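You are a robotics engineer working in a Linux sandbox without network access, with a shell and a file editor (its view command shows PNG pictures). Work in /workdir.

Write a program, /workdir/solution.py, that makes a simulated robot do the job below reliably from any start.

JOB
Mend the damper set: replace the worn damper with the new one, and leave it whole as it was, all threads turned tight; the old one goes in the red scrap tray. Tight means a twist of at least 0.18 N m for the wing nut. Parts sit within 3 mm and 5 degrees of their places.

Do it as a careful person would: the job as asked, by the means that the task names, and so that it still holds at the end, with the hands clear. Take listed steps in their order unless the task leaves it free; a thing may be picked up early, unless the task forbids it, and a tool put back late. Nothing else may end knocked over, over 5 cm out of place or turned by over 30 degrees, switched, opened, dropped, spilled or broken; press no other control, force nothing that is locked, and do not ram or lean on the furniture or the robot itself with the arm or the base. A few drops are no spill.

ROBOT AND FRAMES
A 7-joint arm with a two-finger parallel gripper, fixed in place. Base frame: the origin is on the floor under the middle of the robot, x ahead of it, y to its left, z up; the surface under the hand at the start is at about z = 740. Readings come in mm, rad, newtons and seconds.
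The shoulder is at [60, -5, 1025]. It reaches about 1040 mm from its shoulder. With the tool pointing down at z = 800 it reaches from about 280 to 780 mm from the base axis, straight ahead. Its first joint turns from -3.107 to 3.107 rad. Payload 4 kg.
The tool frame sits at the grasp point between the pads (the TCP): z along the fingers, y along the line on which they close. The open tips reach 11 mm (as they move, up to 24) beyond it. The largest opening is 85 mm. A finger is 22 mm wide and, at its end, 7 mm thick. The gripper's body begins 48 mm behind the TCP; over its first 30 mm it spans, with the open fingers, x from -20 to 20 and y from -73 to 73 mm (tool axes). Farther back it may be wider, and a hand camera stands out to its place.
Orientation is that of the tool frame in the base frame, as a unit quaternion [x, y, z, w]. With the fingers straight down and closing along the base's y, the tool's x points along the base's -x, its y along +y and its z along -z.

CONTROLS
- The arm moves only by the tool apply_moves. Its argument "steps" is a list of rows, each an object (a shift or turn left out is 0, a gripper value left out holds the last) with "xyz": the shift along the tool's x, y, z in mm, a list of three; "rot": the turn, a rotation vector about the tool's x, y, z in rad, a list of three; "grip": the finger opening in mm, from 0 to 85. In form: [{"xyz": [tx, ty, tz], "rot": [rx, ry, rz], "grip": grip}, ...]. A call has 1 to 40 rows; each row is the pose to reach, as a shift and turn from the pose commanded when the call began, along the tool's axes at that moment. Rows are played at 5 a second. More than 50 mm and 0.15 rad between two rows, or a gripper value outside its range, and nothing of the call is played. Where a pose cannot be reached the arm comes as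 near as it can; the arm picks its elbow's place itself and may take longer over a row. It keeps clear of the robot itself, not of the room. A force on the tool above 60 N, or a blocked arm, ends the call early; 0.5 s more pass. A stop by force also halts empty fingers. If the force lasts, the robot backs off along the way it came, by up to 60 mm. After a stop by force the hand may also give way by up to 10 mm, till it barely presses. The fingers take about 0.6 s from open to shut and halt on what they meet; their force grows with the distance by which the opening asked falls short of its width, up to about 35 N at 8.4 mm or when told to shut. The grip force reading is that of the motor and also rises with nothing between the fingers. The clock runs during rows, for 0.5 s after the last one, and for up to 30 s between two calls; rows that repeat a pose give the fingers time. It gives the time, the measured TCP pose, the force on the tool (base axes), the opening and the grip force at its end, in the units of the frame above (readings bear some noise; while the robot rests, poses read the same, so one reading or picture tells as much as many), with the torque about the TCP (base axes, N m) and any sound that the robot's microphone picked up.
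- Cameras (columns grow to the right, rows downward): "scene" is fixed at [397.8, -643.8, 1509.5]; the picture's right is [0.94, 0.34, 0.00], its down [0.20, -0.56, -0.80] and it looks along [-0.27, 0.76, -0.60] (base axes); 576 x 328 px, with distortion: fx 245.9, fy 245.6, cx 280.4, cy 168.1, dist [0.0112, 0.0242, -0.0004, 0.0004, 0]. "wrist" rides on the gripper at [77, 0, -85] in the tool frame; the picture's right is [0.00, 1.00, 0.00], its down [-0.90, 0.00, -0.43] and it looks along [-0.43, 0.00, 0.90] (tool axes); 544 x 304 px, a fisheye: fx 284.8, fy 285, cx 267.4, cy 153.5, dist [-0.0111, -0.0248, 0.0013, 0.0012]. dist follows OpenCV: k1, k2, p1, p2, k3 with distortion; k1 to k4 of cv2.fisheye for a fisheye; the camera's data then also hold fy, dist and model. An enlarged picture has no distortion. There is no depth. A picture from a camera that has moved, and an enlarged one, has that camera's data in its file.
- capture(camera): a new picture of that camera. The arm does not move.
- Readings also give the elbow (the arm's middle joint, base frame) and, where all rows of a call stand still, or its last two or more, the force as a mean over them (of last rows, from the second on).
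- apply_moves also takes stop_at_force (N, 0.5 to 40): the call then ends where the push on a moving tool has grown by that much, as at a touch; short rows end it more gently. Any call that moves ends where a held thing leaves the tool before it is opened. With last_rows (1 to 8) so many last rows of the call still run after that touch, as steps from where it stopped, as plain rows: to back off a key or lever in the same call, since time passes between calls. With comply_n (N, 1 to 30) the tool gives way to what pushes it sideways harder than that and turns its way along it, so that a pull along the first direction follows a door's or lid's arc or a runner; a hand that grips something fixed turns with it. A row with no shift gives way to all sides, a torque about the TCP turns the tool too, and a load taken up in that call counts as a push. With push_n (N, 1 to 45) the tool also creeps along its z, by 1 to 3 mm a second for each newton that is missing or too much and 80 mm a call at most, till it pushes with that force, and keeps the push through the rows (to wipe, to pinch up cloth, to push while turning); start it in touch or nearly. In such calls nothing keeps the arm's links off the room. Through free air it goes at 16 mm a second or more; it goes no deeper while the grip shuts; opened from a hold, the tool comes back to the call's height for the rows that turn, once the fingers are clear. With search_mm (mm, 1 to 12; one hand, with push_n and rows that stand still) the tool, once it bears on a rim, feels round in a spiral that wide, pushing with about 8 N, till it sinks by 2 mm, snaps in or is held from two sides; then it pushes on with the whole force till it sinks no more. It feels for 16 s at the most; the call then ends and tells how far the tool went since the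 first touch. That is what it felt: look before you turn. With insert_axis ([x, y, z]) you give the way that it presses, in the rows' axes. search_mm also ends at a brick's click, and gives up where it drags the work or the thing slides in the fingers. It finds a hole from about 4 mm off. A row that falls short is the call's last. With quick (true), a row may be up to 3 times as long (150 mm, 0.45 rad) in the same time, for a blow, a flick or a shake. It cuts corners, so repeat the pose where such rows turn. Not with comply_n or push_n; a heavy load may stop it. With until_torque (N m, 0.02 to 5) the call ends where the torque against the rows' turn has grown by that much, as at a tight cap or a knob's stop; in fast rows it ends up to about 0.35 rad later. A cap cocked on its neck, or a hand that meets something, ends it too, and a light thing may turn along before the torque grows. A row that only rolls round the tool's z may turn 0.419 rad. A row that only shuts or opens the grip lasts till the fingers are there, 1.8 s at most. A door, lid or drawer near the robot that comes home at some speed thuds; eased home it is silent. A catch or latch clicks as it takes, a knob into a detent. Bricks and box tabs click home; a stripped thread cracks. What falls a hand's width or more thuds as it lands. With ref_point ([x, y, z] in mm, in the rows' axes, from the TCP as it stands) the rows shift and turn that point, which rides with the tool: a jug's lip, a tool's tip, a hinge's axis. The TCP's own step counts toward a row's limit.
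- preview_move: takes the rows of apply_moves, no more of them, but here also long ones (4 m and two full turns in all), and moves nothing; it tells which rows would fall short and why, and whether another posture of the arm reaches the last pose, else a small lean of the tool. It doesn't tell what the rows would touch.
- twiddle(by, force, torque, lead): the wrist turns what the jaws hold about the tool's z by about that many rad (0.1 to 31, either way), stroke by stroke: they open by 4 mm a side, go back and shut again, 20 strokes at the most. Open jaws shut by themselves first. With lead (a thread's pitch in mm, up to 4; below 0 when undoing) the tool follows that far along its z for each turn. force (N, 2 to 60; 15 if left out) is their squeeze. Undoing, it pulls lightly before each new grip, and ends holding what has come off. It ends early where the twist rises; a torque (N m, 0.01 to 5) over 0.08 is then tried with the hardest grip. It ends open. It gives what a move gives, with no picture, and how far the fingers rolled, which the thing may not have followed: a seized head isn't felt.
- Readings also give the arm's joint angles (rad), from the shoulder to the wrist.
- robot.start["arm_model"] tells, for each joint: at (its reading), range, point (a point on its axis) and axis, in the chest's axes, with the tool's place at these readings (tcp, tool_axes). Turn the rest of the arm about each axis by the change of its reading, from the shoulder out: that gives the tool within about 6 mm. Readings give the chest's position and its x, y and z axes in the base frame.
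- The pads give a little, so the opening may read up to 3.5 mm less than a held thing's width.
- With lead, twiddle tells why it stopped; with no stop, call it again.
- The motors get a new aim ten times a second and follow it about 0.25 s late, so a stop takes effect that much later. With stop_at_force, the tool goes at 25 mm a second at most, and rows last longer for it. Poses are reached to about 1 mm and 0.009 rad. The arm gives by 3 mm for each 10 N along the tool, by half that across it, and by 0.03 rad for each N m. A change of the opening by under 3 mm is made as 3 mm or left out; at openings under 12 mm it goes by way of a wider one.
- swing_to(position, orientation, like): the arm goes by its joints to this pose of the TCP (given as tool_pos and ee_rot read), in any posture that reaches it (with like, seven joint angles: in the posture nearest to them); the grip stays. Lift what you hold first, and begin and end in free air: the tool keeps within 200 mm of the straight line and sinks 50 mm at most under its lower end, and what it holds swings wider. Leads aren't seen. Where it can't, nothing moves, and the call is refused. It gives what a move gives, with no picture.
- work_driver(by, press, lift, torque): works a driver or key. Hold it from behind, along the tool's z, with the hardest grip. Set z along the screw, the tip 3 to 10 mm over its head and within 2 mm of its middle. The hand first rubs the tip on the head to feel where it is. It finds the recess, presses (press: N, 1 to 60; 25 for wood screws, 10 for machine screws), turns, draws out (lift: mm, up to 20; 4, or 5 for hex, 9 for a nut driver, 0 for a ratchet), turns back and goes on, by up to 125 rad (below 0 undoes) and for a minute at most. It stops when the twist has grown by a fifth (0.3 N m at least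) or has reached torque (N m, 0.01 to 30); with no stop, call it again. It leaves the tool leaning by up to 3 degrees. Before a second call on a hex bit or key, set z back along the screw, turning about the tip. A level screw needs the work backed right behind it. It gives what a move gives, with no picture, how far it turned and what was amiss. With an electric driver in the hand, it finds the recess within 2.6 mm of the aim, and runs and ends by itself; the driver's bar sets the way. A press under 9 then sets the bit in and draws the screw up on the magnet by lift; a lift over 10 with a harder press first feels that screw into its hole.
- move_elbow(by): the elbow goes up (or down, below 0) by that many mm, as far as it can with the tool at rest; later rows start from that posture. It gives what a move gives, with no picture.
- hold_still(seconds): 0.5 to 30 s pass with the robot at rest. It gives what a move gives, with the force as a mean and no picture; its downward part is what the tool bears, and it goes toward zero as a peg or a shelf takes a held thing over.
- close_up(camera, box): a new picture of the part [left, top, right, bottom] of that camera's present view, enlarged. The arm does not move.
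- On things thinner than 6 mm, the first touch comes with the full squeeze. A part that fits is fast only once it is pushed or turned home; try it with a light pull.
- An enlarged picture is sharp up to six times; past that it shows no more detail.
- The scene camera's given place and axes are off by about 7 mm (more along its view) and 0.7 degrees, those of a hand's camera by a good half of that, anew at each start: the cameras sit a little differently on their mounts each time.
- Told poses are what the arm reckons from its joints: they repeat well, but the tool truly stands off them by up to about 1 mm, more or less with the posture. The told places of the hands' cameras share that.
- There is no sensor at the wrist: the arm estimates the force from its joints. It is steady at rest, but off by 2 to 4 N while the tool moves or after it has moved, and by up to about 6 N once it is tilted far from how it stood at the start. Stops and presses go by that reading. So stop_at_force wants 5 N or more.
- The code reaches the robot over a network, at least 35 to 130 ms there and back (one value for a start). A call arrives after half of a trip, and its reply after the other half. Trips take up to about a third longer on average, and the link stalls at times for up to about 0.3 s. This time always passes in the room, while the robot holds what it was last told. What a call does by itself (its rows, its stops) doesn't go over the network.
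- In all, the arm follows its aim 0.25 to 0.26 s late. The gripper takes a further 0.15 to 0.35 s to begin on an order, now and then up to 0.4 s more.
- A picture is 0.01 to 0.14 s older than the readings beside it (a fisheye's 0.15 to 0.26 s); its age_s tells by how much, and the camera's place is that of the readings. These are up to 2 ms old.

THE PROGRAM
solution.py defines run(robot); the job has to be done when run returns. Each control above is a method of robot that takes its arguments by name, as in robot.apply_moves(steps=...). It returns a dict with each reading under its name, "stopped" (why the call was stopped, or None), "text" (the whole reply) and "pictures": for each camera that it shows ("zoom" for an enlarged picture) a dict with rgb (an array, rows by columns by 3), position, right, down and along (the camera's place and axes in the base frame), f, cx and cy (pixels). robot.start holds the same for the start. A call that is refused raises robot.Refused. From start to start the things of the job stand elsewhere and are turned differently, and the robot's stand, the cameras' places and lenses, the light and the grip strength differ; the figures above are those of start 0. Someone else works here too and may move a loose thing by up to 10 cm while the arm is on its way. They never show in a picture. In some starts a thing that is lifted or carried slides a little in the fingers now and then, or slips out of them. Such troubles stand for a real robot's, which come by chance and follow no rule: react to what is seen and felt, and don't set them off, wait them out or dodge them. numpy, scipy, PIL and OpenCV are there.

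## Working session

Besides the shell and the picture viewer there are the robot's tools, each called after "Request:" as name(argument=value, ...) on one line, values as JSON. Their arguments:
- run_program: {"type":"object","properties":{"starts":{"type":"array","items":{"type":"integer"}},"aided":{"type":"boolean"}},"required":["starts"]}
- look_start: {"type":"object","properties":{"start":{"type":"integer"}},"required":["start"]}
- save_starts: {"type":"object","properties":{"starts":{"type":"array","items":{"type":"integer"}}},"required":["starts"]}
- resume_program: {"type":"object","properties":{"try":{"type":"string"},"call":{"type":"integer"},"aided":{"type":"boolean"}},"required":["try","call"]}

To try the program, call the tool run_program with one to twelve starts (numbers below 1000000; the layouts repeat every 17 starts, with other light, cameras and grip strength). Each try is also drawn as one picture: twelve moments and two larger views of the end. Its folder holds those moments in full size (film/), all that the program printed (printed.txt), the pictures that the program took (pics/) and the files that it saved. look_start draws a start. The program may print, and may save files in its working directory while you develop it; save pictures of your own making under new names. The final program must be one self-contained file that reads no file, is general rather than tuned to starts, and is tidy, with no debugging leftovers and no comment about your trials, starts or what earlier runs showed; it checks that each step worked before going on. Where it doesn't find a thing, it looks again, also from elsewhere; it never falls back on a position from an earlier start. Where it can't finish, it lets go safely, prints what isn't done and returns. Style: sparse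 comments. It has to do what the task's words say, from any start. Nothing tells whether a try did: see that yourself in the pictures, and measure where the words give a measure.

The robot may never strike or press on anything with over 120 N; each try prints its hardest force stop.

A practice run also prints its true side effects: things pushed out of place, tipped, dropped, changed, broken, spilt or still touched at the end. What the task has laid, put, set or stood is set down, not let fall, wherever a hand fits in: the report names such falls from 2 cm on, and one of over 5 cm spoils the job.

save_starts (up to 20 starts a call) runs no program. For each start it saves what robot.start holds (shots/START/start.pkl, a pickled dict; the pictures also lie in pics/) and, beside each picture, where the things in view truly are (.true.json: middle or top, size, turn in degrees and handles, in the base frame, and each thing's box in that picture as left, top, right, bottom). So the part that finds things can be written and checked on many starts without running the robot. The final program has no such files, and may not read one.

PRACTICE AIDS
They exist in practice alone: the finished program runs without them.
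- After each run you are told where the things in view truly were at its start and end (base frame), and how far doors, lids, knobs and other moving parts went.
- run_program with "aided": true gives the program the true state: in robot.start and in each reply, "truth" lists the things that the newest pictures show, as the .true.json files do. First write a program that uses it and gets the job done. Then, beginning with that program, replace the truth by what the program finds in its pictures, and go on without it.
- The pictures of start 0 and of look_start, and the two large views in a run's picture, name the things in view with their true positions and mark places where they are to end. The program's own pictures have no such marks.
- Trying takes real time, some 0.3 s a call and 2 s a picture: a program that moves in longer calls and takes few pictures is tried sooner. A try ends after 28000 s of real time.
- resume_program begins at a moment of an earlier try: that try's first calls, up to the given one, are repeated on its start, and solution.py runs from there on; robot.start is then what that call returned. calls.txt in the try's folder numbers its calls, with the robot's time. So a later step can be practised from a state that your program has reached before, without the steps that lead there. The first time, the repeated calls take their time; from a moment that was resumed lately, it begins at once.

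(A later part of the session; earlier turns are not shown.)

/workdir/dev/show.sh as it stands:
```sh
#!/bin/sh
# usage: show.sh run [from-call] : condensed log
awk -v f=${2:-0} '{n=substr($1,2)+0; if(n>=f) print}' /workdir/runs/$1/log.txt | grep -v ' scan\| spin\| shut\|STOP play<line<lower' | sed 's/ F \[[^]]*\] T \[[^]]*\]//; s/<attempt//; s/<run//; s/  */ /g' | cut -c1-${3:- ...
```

```bash
cd /workdir; dev/show.sh 021_start2 30 170 | head -8; dev/show.sh 021_start11 30 170 | grep -v 'fit reach_for\|lower reach' | head -16; du -sh runs; df -h /workdir | tail -1
```

```text
[34 49s] fit calibrate<prepare SET [4, 5, 6, 7, 8] 0.63 [680.1 159.62 740.59] rv[-0.1 -0.1 -0. ] d [-0.32 -0.88 0.59] [-0.14 -0.09 0.05]
[40 60s] go view<survey<prepare p [ 455.8 98.5 1071.6] err [ 0.7 -1.19 0.74] [ 0.22 -0.23 0.07] g 85.3 q [-0.04 -0.04 -0.37 1.92 0.17 0.84 -0.42] 
[46 66s] slot 2 front -380.0 frame [680.1 159.62 740.59] rv[-0.1 -0.1 -0. ] mount [-0.75 1.33 1.38 -0.13 -0.37 -1.95 1.35]
[46 66s] SAVED surveyed
[62 90s] fit best:measure_damper<find_damper<ready_damper DAMPER [13, 14] 0.66 [704.29 -15.99 756.14] rv[ 10.5 121. 122.4]
[70 102s] spot new damper [470.12 249.68 740. ] [-210. 90. 0.]
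[70 102s] TROUBLE turning_grasp<ready_damper there is no room to take the damper
[86 124s] fit best:measure_damper<find_damper<ready_damper DAMPER [18, 19] 0.63 [704.11 -16.13 755.88] rv[ 10.6 121. 122.7]
[39 60s] slot 2 front -375.0 frame [630.26 261.53 739.78] rv[ 0.1 -0.2 0.2] mount [-7.59 1.35 1.3 2.48 13. -9.96 1.59]
[39 60s] SAVED surveyed
[54 82s] fit best:measure_damper<find_damper<ready_damper DAMPER [13, 14] 0.52 [498.86 65.5 754.24] rv[ 60. -83.1 -85.3]
[62 94s] spot new damper [359.93 380.79 740. ] [-270. 120. 0.]
[77 111s] fit look_in_hand<ready_damper DAMPER [18] 0.56 [ 0.45 0.25 11.74] rv[-50.1 -48.7 79.9] d [-0.49 0.92 -0.18] [-0.54 0.16 -0.76]
[84 128s] lower lay<ready_damper left 4.9 p [361.3 377.5 762.7] err [0.2 0.1 0. ] [0. 0. 0.] g 54.5 q [ 0.71 0.78 -0.04 1.77 -0.4 0.6 1.75] 
[86 130s] let go new damper [359.51 380.34 751.43] rv[126.3 38.3 17.5]
[101 155s] fit best:measure_damper<find_damper<ready_damper DAMPER [20, 21] 0.56 [358.66 381.22 751.76] rv[129.7 38. 15.9]
[119 181s] fit look_in_hand<ready_damper DAMPER [24] 0.71 [ 0.38 -0.1 11.55] rv[-49.4 -50.7 78.7] d [-0.18 -0.24 -0.16] [ 1.12 0.06 -0.4 ]
[125 188s] lower lay<ready_damper left 5.8 p [362. 378.6 763.4] err [0.1 0.4 0. ] [ 0.15 0.05 -0.01] g 54.1 q [ 0.55 0.79 -0.28 1.8 -0.12 0.52 1.51] 
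[127 190s] let go new damper [360.19 381.44 752.34] rv[125.9 38.4 17.4]
[143 218s] fit best:measure_damper<find_damper<ready_damper DAMPER [26, 27] 0.56 [360.03 381.95 751.15] rv[129.4 39. 16.3]
[161 243s] fit look_in_hand<ready_damper DAMPER [30] 0.73 [-1.01 -0.16 11.82] rv[-48.7 -49.5 79.1] d [-0.28 -0.19 -0.17] [ 0.83 0.13 -0.24]
[167 251s] lower lay<ready_damper left 5.3 p [361.1 379.4 763.6] err [0.1 0.1 0. ] [0. 0. 0.] g 54.1 q [ 0.59 0.79 -0.24 1.79 -0.13 0.53 1.51] 
[169 253s] let go new damper [360.02 380.92 751.88] rv[126. 38.4 17.3]
[184 278s] fit best:measure_damper<find_damper<ready_damper DAMPER [32, 33] 0.47 [360.47 380.21 751.77] rv[121.7 37.1 17.3]
1.2G	runs
/dev/vda        252G  2.6G   79G   4% /
```

```bash
cd /workdir && ls && wc -l src/* dev/* && cat src/a_head.py src/b_shape.py
```

```text
build.sh
dev
pics
runs
shots
solution.py
src
start0
summ.py
    85 src/a_head.py
    97 src/b_shape.py
   200 src/c_vision.py
   140 src/d_models.py
    93 src/e_find.py
   258 src/f_arm.py
   254 src/g_bench.py
   134 src/h_damper.py
   241 src/i_job.py
    40 dev/D.pkl
    49 dev/D2.pkl
   120 dev/base.py
     4 dev/dampers.pkl
    92 dev/dbg.py
    20 dev/e1.py
    45 dev/e2.py
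     9 dev/e3.py
     6 dev/e4.py
   231 dev/f_arm_old.py
    36 dev/lib.py
    17 dev/m2.py
    32 dev/m3.py
    81 dev/measure.py
    10 dev/mont.py
     3 dev/show.sh
     4 dev/tri.py
  2301 total
"""Replaces the worn damper of the damper set.

Lengths are in mm, angles in rad. A pose is a pair (position, rotation matrix).
"""
from copy import copy
from functools import cached_property, lru_cache

import cv2
import numpy as np
from scipy.spatial.transform import Rotation

PI = np.pi
EX, EY, EZ = np.eye(3)
TABLE = 740.0


class Trouble(Exception):
    """A step that cannot be finished."""


def vec(*v):
    return np.array(v, float)


def norm(v):
    return np.linalg.norm(v, axis=-1)


def unit(v):
    return v / np.maximum(norm(v), 1e-9)[..., None]


def turn(w):
    return cv2.Rodrigues(np.asarray(w, float))[0]


def rotvec(R):
    return Rotation.from_matrix(R).as_rotvec()


def wrap(a, period=2 * PI):
    return (a + period / 2) % period - period / 2


def ramp(x, lo, hi):
    return np.clip((x - lo) / (hi - lo), 0, 1)


def heading(v):
    return float(np.arctan2(v[1], v[0]))


def put(pose, points):
    return points @ pose[1].T + pose[0]


def chain(a, b):
    return put(a, b[0]), a[1] @ b[1]


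def inverse(pose):
    return -pose[0] @ pose[1], pose[1].T


def nudge(pose, x):
    return pose[0] + x[:3], turn(x[3:6]) @ pose[1]


def raised(pose, dz):
    return pose[0] + dz * EZ, pose[1]


def level(x, y, yaw=0.0, height=0.0):
    return vec(x, y, TABLE + height), turn(yaw * EZ)


def lattice(*axes):
    return np.stack(np.meshgrid(*axes, indexing="ij"), -1).reshape(-1, len(axes)).astype(float)


def pointing(yaw, tilt=0.0):
    """Tool axes with the camera on the side `yaw`; a tilt swings the fingers that way and lifts the camera."""
    return turn(yaw * EZ) @ turn(-tilt * EY) @ np.diag([1.0, -1.0, -1.0])


# ---------------------------------------------------------------- shapes

class Shape:
    """A union of convex prisms, with samples along the edges that show in pictures."""

    def __init__(self, step=2.0):
        self.step = step
        self.solids = []
        self.rows = []

    def _edge(self, points, tangent, n1, n2, radius=0.0, outline=False):
        for p, t in zip(points, np.broadcast_to(tangent, points.shape)):
            self.rows.append(np.r_[p, t, n1, n2, radius, outline])

    def _spread(self, a, b):
        n = max(1, int(norm(b - a) / self.step + 0.37))
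        return a + np.outer((np.arange(n) + 0.5) / n, b - a)

    def prism(self, polygon, lo, hi, axes=np.eye(3), origin=0.0, edges=True, rounded=()):
        """A counter-clockwise polygon in the first two axes, drawn out along the third."""
        polygon = np.array(polygon, float)
        low, high = (np.c_[polygon, np.full(len(polygon), w)] @ axes + origin for w in (lo, hi))
        side = unit(np.roll(polygon, -1, 0) - polygon)
        out = np.c_[side[:, 1], -side[:, 0], 0 * side[:, 0]] @ axes
        normals = np.vstack([out, -axes[2], axes[2]])
        offsets = (normals * np.vstack([low, low[0], high[0]])).sum(1)
        self.solids.append((normals, offsets, np.vstack([low, high])))
        for i in range(len(polygon) if edges else 0):
            j = (i + 1) % len(polygon)
            for ring, cap in ((low, -axes[2]), (high, axes[2])):
                self._edge(self._spread(ring[i], ring[j]), unit(ring[j] - ring[i]), out[i], cap)
            self._edge(self._spread(low[i], high[i]), axes[2], out[i - 1], out[i], outline=i in rounded)

    def box(self, x, y, z, edges=True):
        self.prism([(x[0], y[0]), (x[1], y[0]), (x[1], y[1]), (x[0], y[1])], *z, edges=edges)

    def rod(self, a, b, radius, edges=True):
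        a, b = vec(*a), vec(*b)
        w = unit(b - a)
        u = unit(np.cross(w, np.eye(3)[np.argmin(abs(w))]))
        angles = np.arange(10) * PI / 5
        circle = radius * np.c_[np.cos(angles), np.sin(angles)]
        self.prism(circle, 0, norm(b - a), np.array([u, np.cross(w, u), w]), a, edges=False)
        for r in (radius, -radius) if edges else ():
            self._edge(self._spread(a, b), w, 0 * w, 0 * w, r)

    def ring(self, centre, radius, facing=1, wall=0):
        """A level circle; wall is +1 for the rim of a rod, -1 for the rim of a hole."""
        for a in np.linspace(0, 2 * PI, max(16, int(2 * PI * radius / self.step + 0.37)), endpoint=False):
            out = vec(np.cos(a), np.sin(a), 0)
            self._edge((centre + radius * out)[None], np.cross(EZ, out), facing * EZ, out if wall > 0 else facing * EZ)

    def mark(self, a, b):
        """A short edge that shows from every side."""
        for point in (a, (a + b) / 2, b):
            self._edge(point[None], unit(b - a), 0 * a, 0 * a, 1e-3)

    def add(self, other, pose, edges=True):
        p, R = pose
        for normals, offsets, corners in other.solids:
            self.solids.append((normals @ R.T, offsets + normals @ R.T @ p, put(pose, corners)))
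        for row in other.rows if edges else ():
            self.rows.append(np.r_[put(pose, row[:3]), (row[3:12].reshape(3, 3) @ R.T).ravel(), row[12:]])
        return self

    def done(self):
        rows = np.array(self.rows).reshape(-1, 14)
        self.points, self.tangents, self.n1, self.n2 = (rows[:, i:i + 3] for i in (0, 3, 6, 9))
        self.radii, self.outline = rows[:, 12], rows[:, 13] > 0
        self.corners = np.vstack([solid[2] for solid in self.solids])
        return self

    def samples(self, eye, which=slice(None)):
        points = self.points[which]
        return points + self.radii[which, None] * unit(np.cross(self.tangents[which], points - eye))

    def facing(self, eye):
        view = unit(eye - self.points)
        a, b = (view * self.n1).sum(1), (view * self.n2).sum(1)
        crease = np.where(self.outline, a * b < 0, np.maximum(a, b) > 0.06)
        return np.where(self.radii != 0, abs((view * self.tangents).sum(1)) < 0.97, crease)

    def hides(self, eye, points, grow=-0.12):
        hidden = np.zeros(len(points), bool)
        rays = points - eye
        for normals, offsets, _ in self.solids:
            rate = rays @ normals.T
            t = (offsets + grow - normals @ eye) / np.where(abs(rate) < 1e-9, 1e-9, rate)
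            inward = rate <= -1e-9
            hidden |= np.where(inward, t, 0).max(1) < np.where(inward, 1, t).min(1).clip(None, 1)
        return hidden

    def gap(self, points):
        """A lower bound on each point's distance from the shape; negative inside."""
        return np.min([(points @ normals.T - offsets).max(1) for normals, offsets, _ in self.solids], 0)
```

```bash
cd /workdir && cat src/c_vision.py src/d_models.py
```

```text
# ---------------------------------------------------------------- pictures

CAMERA_AXES = np.array([[0, 1, 0], [-0.9026, 0, -0.4305], [-0.4305, 0, 0.9026]]).T
CAMERA_AXES = Rotation.from_matrix(CAMERA_AXES).as_matrix()
CAMERA_PLACE = vec(77, 0, -84)
MOUNT_SPREAD = vec(4, 4, 4, 0.008, 0.008, 0.008, 0.003)


class Shot:
    """A picture with its camera. A hand camera's mount is corrected by the shared array `mount`."""

    def __init__(self, picture, tool_pos=None, opening=85.0, mount=None, table=None):
        self.rgb = picture["rgb"]
        self.size = vec(*self.rgb.shape[1::-1])
        self.focal = vec(picture["f"], picture.get("fy", picture["f"]))
        self.centre = vec(picture["cx"], picture["cy"])
        self.lens, self.dist = picture.get("model"), picture.get("dist")
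        axes = Rotation.from_matrix(np.array([picture[k] for k in ("right", "down", "along")]).T).as_matrix()
        self.fixed = vec(*picture["position"]), axes
        self.tool = None if tool_pos is None else (vec(*tool_pos), axes @ CAMERA_AXES.T)
        self.opening = round(opening)
        self.mount = np.zeros(7) if mount is None else mount
        self.table = self.table_colour() if table is None else table

    @cached_property
    def tone(self):
        return cv2.GaussianBlur(np.sqrt(self.rgb.astype(np.float32) + 6) * 16, (0, 0), 0.8)

    @cached_property
    def logs(self):
        r, g, b = cv2.split(np.log(cv2.GaussianBlur(self.rgb.astype(np.float32), (0, 0), 0.7) + 8))
        return np.dstack([r - g, b - g, (r + g + b) / 3])

    def table_colour(self):
        points = lattice(np.arange(-900, 900, 15), np.arange(-900, 900, 15), [TABLE])
        seen = lookup(self.logs, self.project(points[self.sees(points)]))
        return np.median(seen[seen[:, 0] < np.percentile(seen[:, 0], 10) + 0.05], 0)

    @cached_property
    def paint(self):
        """How well each pixel suits each colour, judged against the green of the table."""
        red, blue, light = cv2.split(self.logs - self.table)
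        glare = ramp(np.float32(self.rgb.min(2)), 225, 245)
        grey = ramp(red, 0.09, 0.16) * ramp(red, 0.34, 0.28) * ramp(blue, -0.06, -0.01)
        return dict(green=ramp(red, 0.15, 0.08), other=ramp(red, 0.08, 0.15), grey=np.maximum(grey, glare),
                    white=np.maximum(grey * ramp(blue, 0.2, 0.14) * ramp(light, -0.15, 0.15), glare),
                    gold=ramp(red, 0.15, 0.25) * ramp(blue, -0.16, -0.3), red=ramp(red, 0.6, 0.8),
                    brown=ramp(red, 0.3, 0.37) * ramp(red, 0.75, 0.6) * ramp(blue, -0.22, -0.14) * ramp(light, 0.55, 0.35))

    @cached_property
    def green(self):
        return cv2.erode(cv2.medianBlur(np.float32(self.paint["green"] > 0.5), 3), np.ones((3, 3)))

    @cached_property
    def lit(self):
        return np.float32(self.logs[..., 2] > np.median(self.logs[self.green > 0, 2]) - 0.25)

    def camera(self, mount=None, tool=None):
        if self.tool is None:
            return self.fixed
        mount = self.mount if mount is None else mount
        return chain(tool or self.tool, nudge((CAMERA_PLACE, CAMERA_AXES), mount))

    @property
    def eye(self):
        return self.camera()[0]

    def project(self, points, mount=None, tool=None):
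        eye, axes = self.camera(mount, tool)
        local = (points - eye) @ axes
        flat = local[..., :2] / np.maximum(local[..., 2:], 1e-3)
        if self.lens:
            r = np.maximum(norm(flat), 1e-9)[..., None]
            k = self.dist
            if self.lens == "fisheye":
                a = np.arctan(r)
                flat = flat * a / r * (1 + a ** 2 * (k[0] + a ** 2 * (k[1] + a ** 2 * (k[2] + a ** 2 * k[3]))))
            else:
                flat = flat * (1 + k[0] * r ** 2 + k[1] * r ** 4)
        return self.centre + flat * self.focal * (1 + (self.mount if mount is None else mount)[6])

    def from_tool(self):
        """The same picture, with the tool's frame as its world."""
        shot = copy(self)
        shot.tool = np.zeros(3), np.eye(3)
        return shot

    def colour(self, name, points):
        return lookup(self.paint[name], self.project(points)) * self.sees(points)

    def inside(self, uv, margin=2):
        return ((uv > margin) & (uv < self.size - 1 - margin)).all(-1)

    def sees(self, points, margin=2):
        """Which points are in the picture and not behind the fingers."""
        flat = points.reshape(-1, 3)
        seen = self.inside(self.project(flat), margin)
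        if self.tool is not None:
            back = inverse(self.tool)
            seen[seen] = ~fingers(self.opening).hides(put(back, self.eye), put(back, flat[seen]), 1.0)
        return seen.reshape(points.shape[:-1])


def lookup(image, uv):
    flat = uv.reshape(-1, 2).astype(np.float32)
    count = len(flat)
    grid = np.resize(flat, (count // 1024 + 1, 1024, 2)) if count else np.zeros((1, 1024, 2), np.float32)
    values = cv2.remap(image, grid, None, cv2.INTER_LINEAR, borderMode=cv2.BORDER_REPLICATE)
    return values.reshape((-1,) + image.shape[2:])[:count].reshape(uv.shape[:-1] + image.shape[2:])


def visible_edges(shot, shape, pose, others=()):
    eye = put(inverse(pose), shot.eye)
    which = np.flatnonzero(shape.facing(eye))
    which = which[shot.sees(put(pose, shape.samples(eye, which)), 4)]
    local = shape.samples(eye, which)
    hidden = shape.hides(eye, local)
    for other, other_pose in others:
        back = inverse(other_pose)
        hidden |= other.hides(put(back, shot.eye), put(back, put(pose, local)), 0.5)
    return which[~hidden], local[~hidden]


def match_edges(shot, shape, pose, reach, others=()):
    """Finds each visible edge sample in the picture, within about `reach` mm of where it should be."""
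    which, local = visible_edges(shot, shape, pose, others)
    points = put(pose, local)
    uv = shot.project(points)
    along = unit(shot.project(points + 0.1 * shape.tangents[which] @ pose[1].T) - uv)
    across = along[:, ::-1] * [1, -1]
    scale = shot.focal[0] / norm(points - shot.eye)
    sigma = np.maximum(reach * scale / 2, 0.9)
    span = int(2.5 * sigma.max(initial=1)) + 3
    steps = np.arange(-span, span + 1)
    line = uv[:, None] + steps[:, None] * across[:, None]
    smear = np.clip(0.25 * scale, 0.7, 2.0)[:, None, None] * along[:, None]
    profile = np.mean([lookup(shot.tone, line + k * smear) for k in range(-2, 3)], 0)
    slope = norm(np.gradient(profile, axis=1))
    middle = slope[:, 1:-1]
    peak = (middle >= slope[:, :-2]) & (middle > slope[:, 2:]) & (middle > 2.5)
    merit = peak * np.minimum(middle, 20) * np.exp(-0.5 * (steps[1:-1] / sigma[:, None]) ** 2)
    best, rows = merit.argmax(1), np.arange(len(uv))
    a, b, c = (slope[rows, best + k] for k in range(3))
    shift = steps[best + 1] + 0.5 * (a - c) / np.minimum(a - 2 * b + c, -1e-6)
    found = (merit[rows, best] > 0) & (abs(shift) < 2.5 * sigma)
    return dict(which=which[found], local=local[found], uv=(uv + shift[:, None] * across)[found],
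                across=across[found], weight=np.minimum(b / 10, 1)[found], sigma=sigma[found],
                scale=scale[found], shift=shift[found], tried=len(uv))


def agreement(matches):
    """The share of edge samples that have an edge right where they should."""
    close = sum((abs(m["shift"]) < np.maximum(0.25 * m["scale"], 0.8)).sum() for m in matches)
    return close / max(sum(m["tried"] for m in matches), 20)


def fit(shots, shape, pose, spread, reaches, others=(), calibrate=False, play=0.25):
    """Aligns a shape with the edges in the shots and returns its pose and their agreement.

    spread is how far the pose may be off (3 shifts, 3 turns); play is the arm's error from shot to shot.
    """
    mount = shots[0].mount
    wobble = np.tile(vec(1, 1, 1, 0.002, 0.002, 0.002) * (play if len(shots) > 1 else 1e-4), len(shots))
    prior = np.r_[spread, MOUNT_SPREAD if calibrate else np.full(7, 1e-6), wobble]
    x = np.zeros(len(prior))
    x[6:13] = mount
    aim = np.zeros(len(prior))
    aim[6:13] = 0 if calibrate else mount
    tools = [shot.tool for shot in shots]

    def residual(i, m, y):
        tool = tools[i] and nudge(tools[i], y[13 + 6 * i:])
        uv = shots[i].project(put(nudge(pose, y), m["local"]), y[6:13], tool)
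        return ((uv - m["uv"]) * m["across"]).sum(1)

    def match(reach):
        for i, shot in enumerate(shots):
            shot.tool = tools[i] and nudge(tools[i], x[13 + 6 * i:])
        return [match_edges(shot, shape, nudge(pose, x), reach, others) for shot in shots]

    for reach in reaches:
        matches = match(reach)
        for _ in range(3):
            H, g = np.diag(prior ** -2.0), (x - aim) / prior ** 2
            for i, m in enumerate(matches):
                free = np.r_[0:13 if calibrate else 6, 13 + 6 * i:19 + 6 * i]
                r = residual(i, m, x)
                J = np.array([residual(i, m, x + 1e-5 * (np.arange(len(x)) == k)) - r for k in free]).T / 1e-5
                w = m["weight"] / (1 + (r / (0.6 * m["sigma"])) ** 2) / (1.5 * m["sigma"]) ** 2
                H[np.ix_(free, free)] += J.T @ (w[:, None] * J)
                g[free] += J.T @ (w * r)
            x -= np.linalg.solve(H, g)
        if calibrate:
            mount[:] = x[6:13]
    score = agreement(match(0.3))
    for shot, tool in zip(shots, tools):
        shot.tool = tool
    return nudge(pose, x), score


# ---------------------------------------------------------------- the parts
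# The set's frame lies on the table under the rail's middle, with y along the rail.
# A damper's frame lies between the ends of its head, z up, with the wire on its -y side.

SIDE_VIEW, END_VIEW = np.array([EX, EZ, -EY]), np.array([EY, EZ, EX])
SLOTS = [(vec(0, -68.6 + 29 * i, 84.6), np.eye(3)) for i in range(6)]
WIRE_TIP = vec(0, -13.5, -57.3)
GUIDE_TOP, STRING_TOP, RAIL_SEAT, RAIL_TOP, STUD_TOP, STUD_Y = 57.5, 74.3, 100.0, 116.0, 122.0, 108.0
TRAY_FLOOR, THREAD_PITCH = 4.0, 1.0


def damper_shape(step):
    shape = Shape(step)
    outline = [(-27, -3.3), (27, -3.3), (27, 3.2), (19.7, 8.6), (7.9, 11), (-7.9, 11), (-19.7, 8.6), (-27, 3.2)]
    shape.prism(outline, -5.9, 5.9, SIDE_VIEW, rounded=(3, 4, 5, 6))
    for x in ((7.8, 26.9), (-26.9, -7.8)):
        shape.prism([(-5.9, -3.3), (-5.9, -5.2), (-0.9, -16.5), (0.9, -16.5), (5.9, -5.2), (5.9, -3.3)], *x, END_VIEW)
    shape.rod((0, -5.9, 3.9), (0, -11.5, 3.9), 1.1)
    shape.rod((0, -11.5, 3.9), (0, -13.5, 1.9), 1.1, False)
    shape.rod((0, -13.5, 1.9), WIRE_TIP, 1.1)
    shape.mark(WIRE_TIP - 0.4 * EX, WIRE_TIP + 0.4 * EX)
    return shape.done()


def nut_shape():
    shape = Shape(0.8)
    shape.rod((0, 0, 0), (0, 0, 9), 7)
    for z, facing in ((9, 1), (0, -1)):
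        shape.ring(z * EZ, 7, facing, wall=1)
        shape.ring(z * EZ, 3.13, facing)
    for s in (1, -1):
        shape.prism([(7, 0), (16, 8.9), (15.6, 17.9), (9.1, 17.9), (5.2, 9)], -1.57, 1.57, SIDE_VIEW * [[s], [1], [s]])
    return shape.done()


def rail_shape():
    shape = Shape(2.5)
    shape.box((-8.9, 8.9), (-120.9, 120.9), (4.1, 16))
    shape.box((-8, 8), (-89.5, 89.5), (0, 4.1), False)
    shape.step = 0.7
    for y in (STUD_Y, -STUD_Y):
        shape.ring(vec(0, y, 16), 3.4)
        shape.ring(vec(0, y, 4.1), 3.4, -1)
    return shape.done()


def frame_shape(fine=True):
    shape = Shape(4.0)
    shape.box((-103, 103), (-135, 135), (0, 12.3))
    shape.box((-11, 11), (-99.5, 99.5), (44.5, GUIDE_TOP), fine)
    for s in (1, -1):
        shape.box(sorted((s * 78.8, s * 100)), (-104, 104), (12.3, 67.8))
        shape.rod((0, s * STUD_Y, 12.3), (0, s * STUD_Y, 104), 6.9)
        shape.rod((0, s * STUD_Y, 104), (0, s * STUD_Y, STUD_TOP - 2), 2.85, fine)
        shape.rod((0, s * STUD_Y, STUD_TOP - 2), (0, s * STUD_Y, STUD_TOP), 1.95, False)
        if fine:
            shape.ring(vec(0, s * STUD_Y, 104), 6.9, wall=1)
            shape.ring(vec(0, s * STUD_Y, STUD_TOP), 1.95, wall=1)
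    for (_, y, _), _ in SLOTS if fine else ():
        shape.ring(vec(0, y + WIRE_TIP[1], GUIDE_TOP), 5.15)
        for side in (y - 4.5, y + 4.5):
            shape.rod((-91, side, 72.9), (91, side, 72.9), 1.4)
            for x in (-94.3, 94.3):
                shape.rod((x, side, 67.8), (x, side, 79), 2.6)
                shape.ring(vec(x, side, 79), 2.6, wall=1)
    return shape


@lru_cache(None)
def set_shape(slots, rail, fine=True):
    shape, damper = frame_shape(fine), damper_shape(4.0)
    for i in slots:
        shape.add(damper, SLOTS[i], fine)
    if rail:
        shape.add(RAIL, (RAIL_SEAT * EZ, np.eye(3)))
    return shape.done()


def stud_shape():
    shape = Shape(0.4)
    shape.rod((0, 0, RAIL_TOP - STUD_TOP), (0, 0, -2), 2.85)
    shape.rod((0, 0, -2), (0, 0, 0), 1.95, False)
    shape.ring(0 * EZ, 1.95, wall=1)
    return shape.done()


def bulk_shape():
    """Bounds of the whole set, for keeping the hand off it."""
    shape = Shape()
    for x, y, z in ((103, 135, 12.3), (100, 104, 68), (97, 85, 79), (27, 85, 96), (16, 124, 134)):
        shape.box((-x, x), (-y, y), (0, z), False)
    return shape.done()


def tray_shape():
    shape = Shape()
    shape.box((-65, 65), (-75, 75), (0, TRAY_FLOOR), False)
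    for s in (1, -1):
        shape.box(sorted((s * 58, s * 67)), (-77, 77), (0, 26), False)
        shape.box((-67, 67), sorted((s * 68, s * 77)), (0, 26), False)
    return shape.done()


def tip_reach(opening):
    return np.interp(opening, [0, 14, 30, 44, 54, 70, 85], [24, 24, 23.2, 21.6, 19.8, 16, 11])


@lru_cache(None)
def fingers(opening):
    """Generous bounds of what the fingers hide from the hand camera."""
    shape, tip, h = Shape(), tip_reach(opening), opening / 2
    for s in (1, -1):
        shape.box((-11, 11), sorted((s * (h + 0.3), s * (h + 8))), (tip - 38, tip), False)
        shape.box((-8, 8), sorted((s * (h + 7), s * (h + 17))), (tip - 38, tip - 3), False)
        shape.box((-19, 19), sorted((s * max(h - 30, 0), s * (h + 42))), (-70, tip - 40), False)
    return shape.done()


@lru_cache(None)
def hand_points(opening):
    """Points on the outside of the hand and its camera, in the tool's frame."""
    tip, h = tip_reach(opening), opening / 2
    knuckle = max(65, h + 32)
    side = np.vstack([lattice(np.linspace(-11, 11, 12), [h + 0.5], [tip]),
                      lattice([-11, 0, 11], [h + 0.5, h + 7.5], tip - vec(0, 3, 6, 12, 20, 29, 38)),
                      lattice([-8, 0, 8], [h + 16], tip - vec(11, 20, 29)),
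                      lattice([-14, 0, 14], [h + 8, h + 19, h + 30], tip - vec(38, 52)),
                      lattice([-20, -7, 7, 20], np.linspace(0, knuckle, 7), [-48]),
                      lattice([-20, -7, 7, 20], [knuckle], [-60, -72, -84]),
                      lattice([-58, -47], [0, 12, 24], [-80, -100, -120]),
                      lattice([80], [0, 22, 45], [-130, -155]),
                      [(x, y, z) for x, z in ((67, -91), (78, -86), (88, -81), (93, -92), (98, -104)) for y in (0, 7, 14)],
                      [(43 * np.cos(a), 43 * np.sin(a), z) for a in np.linspace(0, PI, 10) for z in (-85, -105, -130, -170)]])
    return np.vstack([side, side * [1, -1, 1]])


DAMPER, NUT, RAIL, STUD = damper_shape(1.2), nut_shape(), rail_shape(), stud_shape()
BULK, TRAY = bulk_shape(), tray_shape()
```

```bash
cd /workdir && cat src/e_find.py src/f_arm.py
```

```text
# ---------------------------------------------------------------- finding things

def within(x, y, x0=-1.0, y0=-1.0):
    return lambda u, v: (u < x) & (v < y) & (u > x0) & (v > y0)


def border(x, y, width):
    return lambda u, v: (u < x + width) & (v < y + width) & ((u > x) | (v > y))


# How a thing looks from above: its height, its size, the cell for the search, and (colour, weight, region).
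SET_LOOK = 60, 180, 6, [("gold", 0.4, within(102, 104, 77)), ("gold", -0.4, within(25, 100)), ("other", 0.3, within(90, 115)),
                        ("green", 0.3, border(112, 140, 24)), ("gold", -0.5, border(125, 150, 24)),
                        ("red", -0.5, within(90, 115))]
TRAY_LOOK = 18, 115, 4, [("red", 1, within(62, 72)), ("red", -1, border(67, 77, 10))]
FELT_LOOK = 15, 38, 1.5, [("white", 1, within(25, 4, 9)), ("white", -0.7, within(5.5, 4)), ("white", -1, border(29, 11, 6)),
                          ("other", -0.3, border(29, 24, 6))]
RAIL_LOOK = 14, 140, 3, [("brown", 1, within(118, 7)), ("brown", -1, border(125, 15, 8))]
NUT_LOOK = 8, 30, 1.0, [("grey", 0.6, within(6, 6)), ("grey", 0.4, within(15, 1.5)), ("grey", -1, border(19, 12, 7)),
                        ("other", -0.3, border(19, 12, 7))]


def scan(shot, look, centre, half, count=1):
    """The places round a centre that best show a look, as (score, pose); half a turn is not told apart."""
    height, size, cell, pattern = look
    span, near = np.arange(-half - size, half + size, cell), np.arange(-int(size / cell), int(size / cell) + 1) * cell
    points = lattice(centre[0] + span, centre[1] + span, [TABLE + height]).reshape(len(span), -1, 3)
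    uv, seen = shot.project(points), shot.sees(points)
    layers = {name: np.float32(lookup(shot.paint[name], uv) * seen) for name, _, _ in pattern}
    yaws = np.linspace(0, PI, int(1.5 * size / cell), endpoint=False)
    best, turned = np.full(seen.shape, -1.0), np.zeros(seen.shape)
    for yaw in yaws:
        u, v = abs(lattice(near, near) @ turn(yaw * EZ)[:2, :2]).T.reshape(2, len(near), -1)
        kernels = dict.fromkeys(layers, 0)
        for name, weight, region in pattern:
            kernels[name] += weight * region(u, v) / region(u, v).sum()
        score = sum(cv2.filter2D(layers[name], -1, kernels[name], borderType=cv2.BORDER_CONSTANT) for name in layers)
        turned[score > best] = yaw
        best = np.maximum(best, score)
    best[norm(points[..., :2] - centre[:2]) > half] = -1
    places = []
    for _ in range(count):
        i = np.unravel_index(best.argmax(), best.shape)
        places.append((best[i], level(*points[i][:2], turned[i], height)))
        best[norm(points - points[i]) < 0.6 * size] = -1
    return places


def resting(shape, R, place):
    """The pose in which a shape, turned by R, lies on the table at a place."""
    return vec(*place[:2], TABLE - (shape.corners @ R[2]).min()), R


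def lying(pitch, roll=0.0, yaw=0.0):
    """A damper's axes: at pitch 0 the wire lies under the head, at PI it lies on top."""
    return turn(yaw * EZ) @ turn((PI / 2 + pitch) * EX) @ turn(roll * EZ)


def on_ray(shot, point, z):
    return point + (shot.eye - point) * (z - point[2]) / (shot.eye[2] - point[2])


def damper_guesses(shot, felts):
    for flip in (0, PI):
        for pitch, roll in ((0, 0), (0, 0.38), (0, -0.38), (0.73, 0), (PI / 2, 0), (PI, 0)):
            R = turn(flip * EZ) @ felts[1] @ lying(pitch, roll)
            middle = put(resting(DAMPER, R, felts[0]), -10.5 * EZ)
            yield on_ray(shot, felts[0], middle[2] + 3) - 3 * EZ + 10.5 * R[:, 2], R


def best_fit(shots, shape, guesses, spread, reach, others=()):
    """Fits each guess roughly, the best few finely, and returns the best pose with its agreement."""
    rough = [fit(shots, shape, guess, spread, (reach, 0.6 * reach, 0.35 * reach), others) for guess in guesses]
    rough.sort(key=lambda result: -result[1])
    fine = [fit(shots, shape, pose, spread, (0.4 * reach, 1.2, 0.8, 0.5), others) for pose, _ in rough[:3]]
    return max(fine, key=lambda result: result[1])


def square(centre, half):
    return centre + lattice([-half, half], [-half, half], [0])


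def bare(shots, points):
    """Which points lie over bare table. Dark green may be a glossy wall, so there the space above must be empty too."""
    columns = (points * [1, 1, 0])[:, None] + np.outer(TABLE + np.arange(0, 91, 7), EZ)
    free = np.zeros(len(points), bool)
    for shot in shots:
        uv = shot.project(columns)
        green = (lookup(shot.green, uv) > 0.8) & shot.inside(uv)
        free |= green[:, 0] & ((lookup(shot.lit, uv[:, 0]) > 0.8) | green.all(1))
    return free


# ---------------------------------------------------------------- the arm

class Kinematics:
    """The arm as two links with a ball wrist and the elbow up."""

    def __init__(self, start):
        model = start["arm_model"]
        chest = vec(*start["chest position"]), np.array(start["chest axes"], float).T
        points = put(chest, np.array(model["point"]))
        self.shoulder = vec(*points[0][:2], points[1][2])
        self.upper, self.fore = norm(points[3] - points[1]), norm(points[5] - points[3])
        self.hand = norm(put(chest, vec(*model["tcp"])) - points[5])
        self.reach = self.upper + self.fore - 4.5
        self.limits = np.array(model["range"])[:, 1]
        self.axes = list(zip(points, np.array(model["axis"]) @ chest[1].T, model["at"]))
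        self.tool = chain(chest, (vec(*model["tcp"]), np.array(model["tool_axes"], float).T))

    def forward(self, joints):
        pose = self.tool
        for (point, axis, at), q in zip(self.axes[::-1], joints[::-1]):
            R = turn(axis * (q - at))
            pose = chain((point - R @ point, R), pose)
        return pose

    def wrist(self, pose):
        return pose[0] - self.hand * pose[1][:, 2]

    def stretch(self, pose):
        return norm(self.wrist(pose) - self.shoulder)

    def bearing(self, pose):
        return heading(pose[0] - self.shoulder)

    def twist(self, pose):
        """The hand's turn from where its camera faces away from the shoulder."""
        return wrap(heading(pose[1][:, 1]) + PI / 2 - self.bearing(pose))

    def posture(self, pose):
        way, a, b = self.wrist(pose) - self.shoulder, self.upper, self.fore
        d = np.clip(norm(way), a - b + 1, a + b - 1)
        lean = np.arctan2(norm(way[:2]), way[2]) - np.arccos((a * a + d * d - b * b) / (2 * a * d))
        bend = np.arccos((d * d - a * a - b * b) / (2 * a * b))
        M = (turn(heading(way) * EZ) @ turn((lean + bend) * EY)).T @ pose[1]
        return vec(heading(way), lean, 0, bend, -heading(M[:, 2]), np.arccos(M[2, 2]), heading(M[2]))

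    def ease(self, pose):
        """The least margin, about in rad, to a joint's end or a straight wrist; below 0 the pose will not do."""
        q = self.posture(pose)
        return min((self.limits - 0.08 - abs(q)).min(), q[5] - 0.2, 2.3 - abs(q[4]), (self.reach - self.stretch(pose)) / 100)


class Arm:
    def __init__(self, robot):
        self.robot = robot
        self.model = Kinematics(robot.start)
        self.mount, self.table = np.zeros(7), None
        self.held, self.load = None, np.zeros((0, 3))
        self.hills = []
        self.read(robot.start)
        self.aim = self.pose

    def read(self, reply):
        self.pose = vec(*reply["tool_pos"]), Rotation.from_quat(reply["ee_rot"]).as_matrix()
        self.joints = vec(*reply["joint angles"])
        self.opening = reply["opening"]
        self.force, self.torque = vec(*reply["ft_force"]), vec(*reply["wrist_torque"])
        self.stopped = reply["stopped"]

    @property
    def lag(self):
        """How much higher the tool stands than it was told to."""
        return self.pose[0][2] - self.aim[0][2]

    def check_hold(self):
        if self.held and (self.opening < self.held - 4.5 or "left the" in (self.stopped or "")):
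            self.held, self.load = None, self.load[:0]
            raise Trouble("a part slipped out of the fingers")

    def play(self, poses, **options):
        """Goes through the poses. Returns False where a force, a torque or the arm's reach ended the way."""
        for first in range(0, len(poses), 40):
            back, part = inverse(self.aim), poses[first:first + 40]
            rows = [chain(back, pose) for pose in part]
            self.read(self.robot.apply_moves(steps=[{"xyz": p.tolist(), "rot": rotvec(R).tolist()} for p, R in rows],
                                             **options))
            short = norm(self.pose[0] - part[-1][0]) > 8 or norm(rotvec(self.pose[1] @ part[-1][1].T)) > 0.06
            self.aim = self.pose if self.stopped or short else part[-1]
            self.check_hold()
            if self.stopped or short:
                return False
        return True

    def line(self, goal, step=20.0, **options):
        (p, R), w = self.aim, rotvec(goal[1] @ self.aim[1].T)
        n = int(max(norm(goal[0] - p) / step, norm(w) / 0.12)) + 1
        return self.play([(p + (goal[0] - p) * k / n, turn(w * k / n) @ R) for k in range(1, n + 1)], **options)

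    def rise(self, by, step=15.0, **options):
        return self.line(self.lifted(self.aim, self.aim[0][2] + by) if by > 0 else raised(self.aim, by), step, **options)

    def lower(self, goal, step=2.0):
        """Goes down to the goal or to a touch, and returns how much of the way is left."""
        for _ in range(4):
            if self.line(goal, step, stop_at_force=6) and self.lag < 1.5:
                return 0.0
            touch = self.aim = self.pose
            if touch[0][2] - goal[0][2] < 2:
                break
            self.rise(-2, 1.0)
            if self.lag > 1.2:
                self.line(touch)
                break
        return self.pose[0][2] - goal[0][2]

    def spin(self, angle, rise=0.0, step=0.4, **options):
        """Rolls the hand about its own axis; a positive angle is counter-clockwise from above."""
        n = min(int(abs(angle) / step) + 1, 40)
        rows = [{"xyz": [0, 0, -rise * k / n], "rot": [0, 0, -angle * k / n]} for k in range(1, n + 1)]
        start, goal = self.aim, chain(self.aim, (-rise * EZ, turn(-angle * EZ)))
        self.read(self.robot.apply_moves(steps=rows, **options))
        turned = angle / 2 + wrap(heading(self.pose[1][:, 0]) - heading(start[1][:, 0]) - angle / 2)
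        whole = not self.stopped and abs(turned - angle) < 0.1
        self.aim = goal if whole else chain(start, (-rise * turned / angle * EZ, turn(-turned * EZ)))
        self.check_hold()
        return angle if whole else turned

    def arc(self, start, goal):
        """Poses on a way round the shoulder that keeps the last joint within its range."""
        model = self.model
        ends = []
        for p, R in (start, goal):
            bearing, twist = model.bearing((p, R)), model.twist((p, R))
            lean = rotvec(turn(-(bearing + twist) * EZ) @ R @ pointing(0).T)
            ends.append(np.r_[bearing, twist, norm((p - model.shoulder)[:2]), p[2], lean])
        change = ends[1] - ends[0]
        length = norm(vec(change[0] * max(ends[0][2], ends[1][2]), change[2], change[3]))
        n = int(max(length / (25 if self.held else 35), (abs(change[0] + change[1]) + norm(change[4:])) / 0.135)) + 1
        poses = []
        for k in range(1, n):
            bearing, twist, radius, z, *lean = ends[0] + change * k / n
            p = vec(*model.shoulder[:2], z) + radius * vec(np.cos(bearing), np.sin(bearing), 0)
            poses.append((p, turn((bearing + twist) * EZ) @ turn(lean) @ pointing(0)))
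        return [start] + poses + [goal]

    def shortfall(self, pose, floor):
        """How far the hand and its load lie under the height that is safe for travel."""
        points = put(pose, np.vstack([hand_points(round(self.opening)), self.load]))
        safe = np.full(len(points), float(floor))
        for frame, half, height in self.hills:
            over = (abs(put(inverse(frame), points)[:, :2]) < half).all(1)
            safe[over] = np.maximum(safe[over], height)
        return (TABLE + safe - points[:, 2]).max()

    def lifted(self, pose, z):
        """The pose raised to z, as far as the arm reaches."""
        rise = min(z - pose[0][2], 600)
        while rise > 0 and self.model.stretch(raised(pose, rise)) > self.model.reach:
            rise -= 1
        return raised(pose, max(rise, 0))

    def go(self, goal, floor=105.0):
        """Moves through free air: straight up, across at a safe height, and straight down."""
        way = self.arc(self.aim, goal)
        lacks = [self.shortfall(pose, floor) for pose in way]
        height = max((pose[0][2] + lack for pose, lack in zip(way, lacks) if lack > 0), default=0)
        way = [self.lifted(pose, height) for pose in way]
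        if way[0][0][2] > self.aim[0][2] + 1 and not self.line(way[0]):
            raise Trouble("the way up is barred")
        self.raise_elbow()
        smooth = self.joints[5] > 0.1 and all(self.model.ease(pose) > -0.08 for pose in way[3:-1])
        if not (smooth and self.play(way[1:])):
            if smooth and self.stopped:
                raise Trouble("the hand met something on its way")
            self.swing(goal)
        self.raise_elbow()
        if self.joints[5] < 0:
            self.swing(goal)
        if norm(self.aim[0] - goal[0]) > 0.1 and not self.line(goal):
            raise Trouble("the way down is barred")
        self.settle(goal, 1.2, 1)

    def swing(self, goal):
        """Goes by the joints, in short hops, to a pose well over the goal."""
        for floor in (200, 260, 320):
            start, end = (self.lifted(pose, pose[0][2] + self.shortfall(pose, floor)) for pose in (self.aim, goal))
            self.line(start)
            target = self.model.posture(end)
            hops = np.linspace(self.joints, target, int(abs(target - self.joints).max() / 0.7) + 2)[1:]
            if all(self.shortfall(self.model.forward(joints), 170) < 0 for joints in hops[:-1]):
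                break
        for joints in hops:
            p, R = self.model.forward(joints)
            try:
                self.read(self.robot.swing_to(position=p.tolist(), like=joints.tolist(),
                                              orientation=Rotation.from_matrix(R).as_quat().tolist()))
            except self.robot.Refused as refusal:
                raise Trouble(f"the arm finds no way: {refusal}")
            self.aim = self.pose
            self.check_hold()
            if norm(self.pose[0] - p) > 10:
                raise Trouble("the hand met something on its way")
        self.line(end)

    def settle(self, goal, tolerance=0.3, tries=4):
        """Works off what the arm's friction leaves of the way to the goal."""
        for _ in range(tries):
            if max(norm(self.pose[0] - goal[0]), 100 * norm(rotvec(self.pose[1] @ goal[1].T))) < tolerance:
                break
            self.aim = self.pose
            self.line(goal)
        self.aim = goal

    def raise_elbow(self):
        if abs(self.joints[2]) > 0.55:
            try:
                self.read(self.robot.move_elbow(by=300))
            except self.robot.Refused:
                return
            self.check_hold()

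    def grip(self, opening):
        self.held, self.load = None, self.load[:0]
        self.read(self.robot.apply_moves(steps=[{"grip": float(opening)}]))
        return self.opening

    def rest(self):
        self.read(self.robot.hold_still(seconds=0.5))
        self.check_hold()

    def snap(self, points=None):
        """A picture from the hand: whole, or enlarged round the given points."""
        self.rest()
        if points is None:
            picture = self.lens = self.robot.capture(camera="wrist")["pictures"]["wrist"]
        else:
            whole = Shot(self.lens, self.pose[0], self.opening, self.mount, self.table)
            whole.tool = self.pose
            uv = np.clip(whole.project(points), 0, whole.size - 1)
            half = np.clip(np.ptp(uv, axis=0).max() / 2, 45, 150)
            middle = np.clip((uv.min(0) + uv.max(0)) / 2, half, whole.size - half)
            box = [int(v) for v in np.r_[middle - half, middle + half]]
            picture = self.robot.close_up(camera="wrist", box=box)["pictures"]["zoom"]
        return Shot(picture, self.pose[0], self.opening, self.mount, self.table)

    def view(self, target, distance, yaw, tilt=0.0):
        """Points the hand camera at the target from about that side, as the arm's reach allows."""
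        across = unit(np.cross(target - self.model.shoulder, EZ))
        for swerve in (0, 0.5, -0.5, 1, -1, 2, -2):
            for lean in (0, 0.2, -0.2, 0.4, -0.4):
                R = turn(lean * across) @ pointing(yaw + swerve, tilt)
                pose = target - R @ (CAMERA_PLACE + distance * CAMERA_AXES[:, 2]), R
                while self.shortfall(pose, 70) > 0:
                    pose = chain(pose, (-10 * CAMERA_AXES[:, 2], np.eye(3)))
                if self.model.ease(pose) > 0.1:
                    return self.go(pose, 70)
        raise Trouble("a place cannot be looked at")
```

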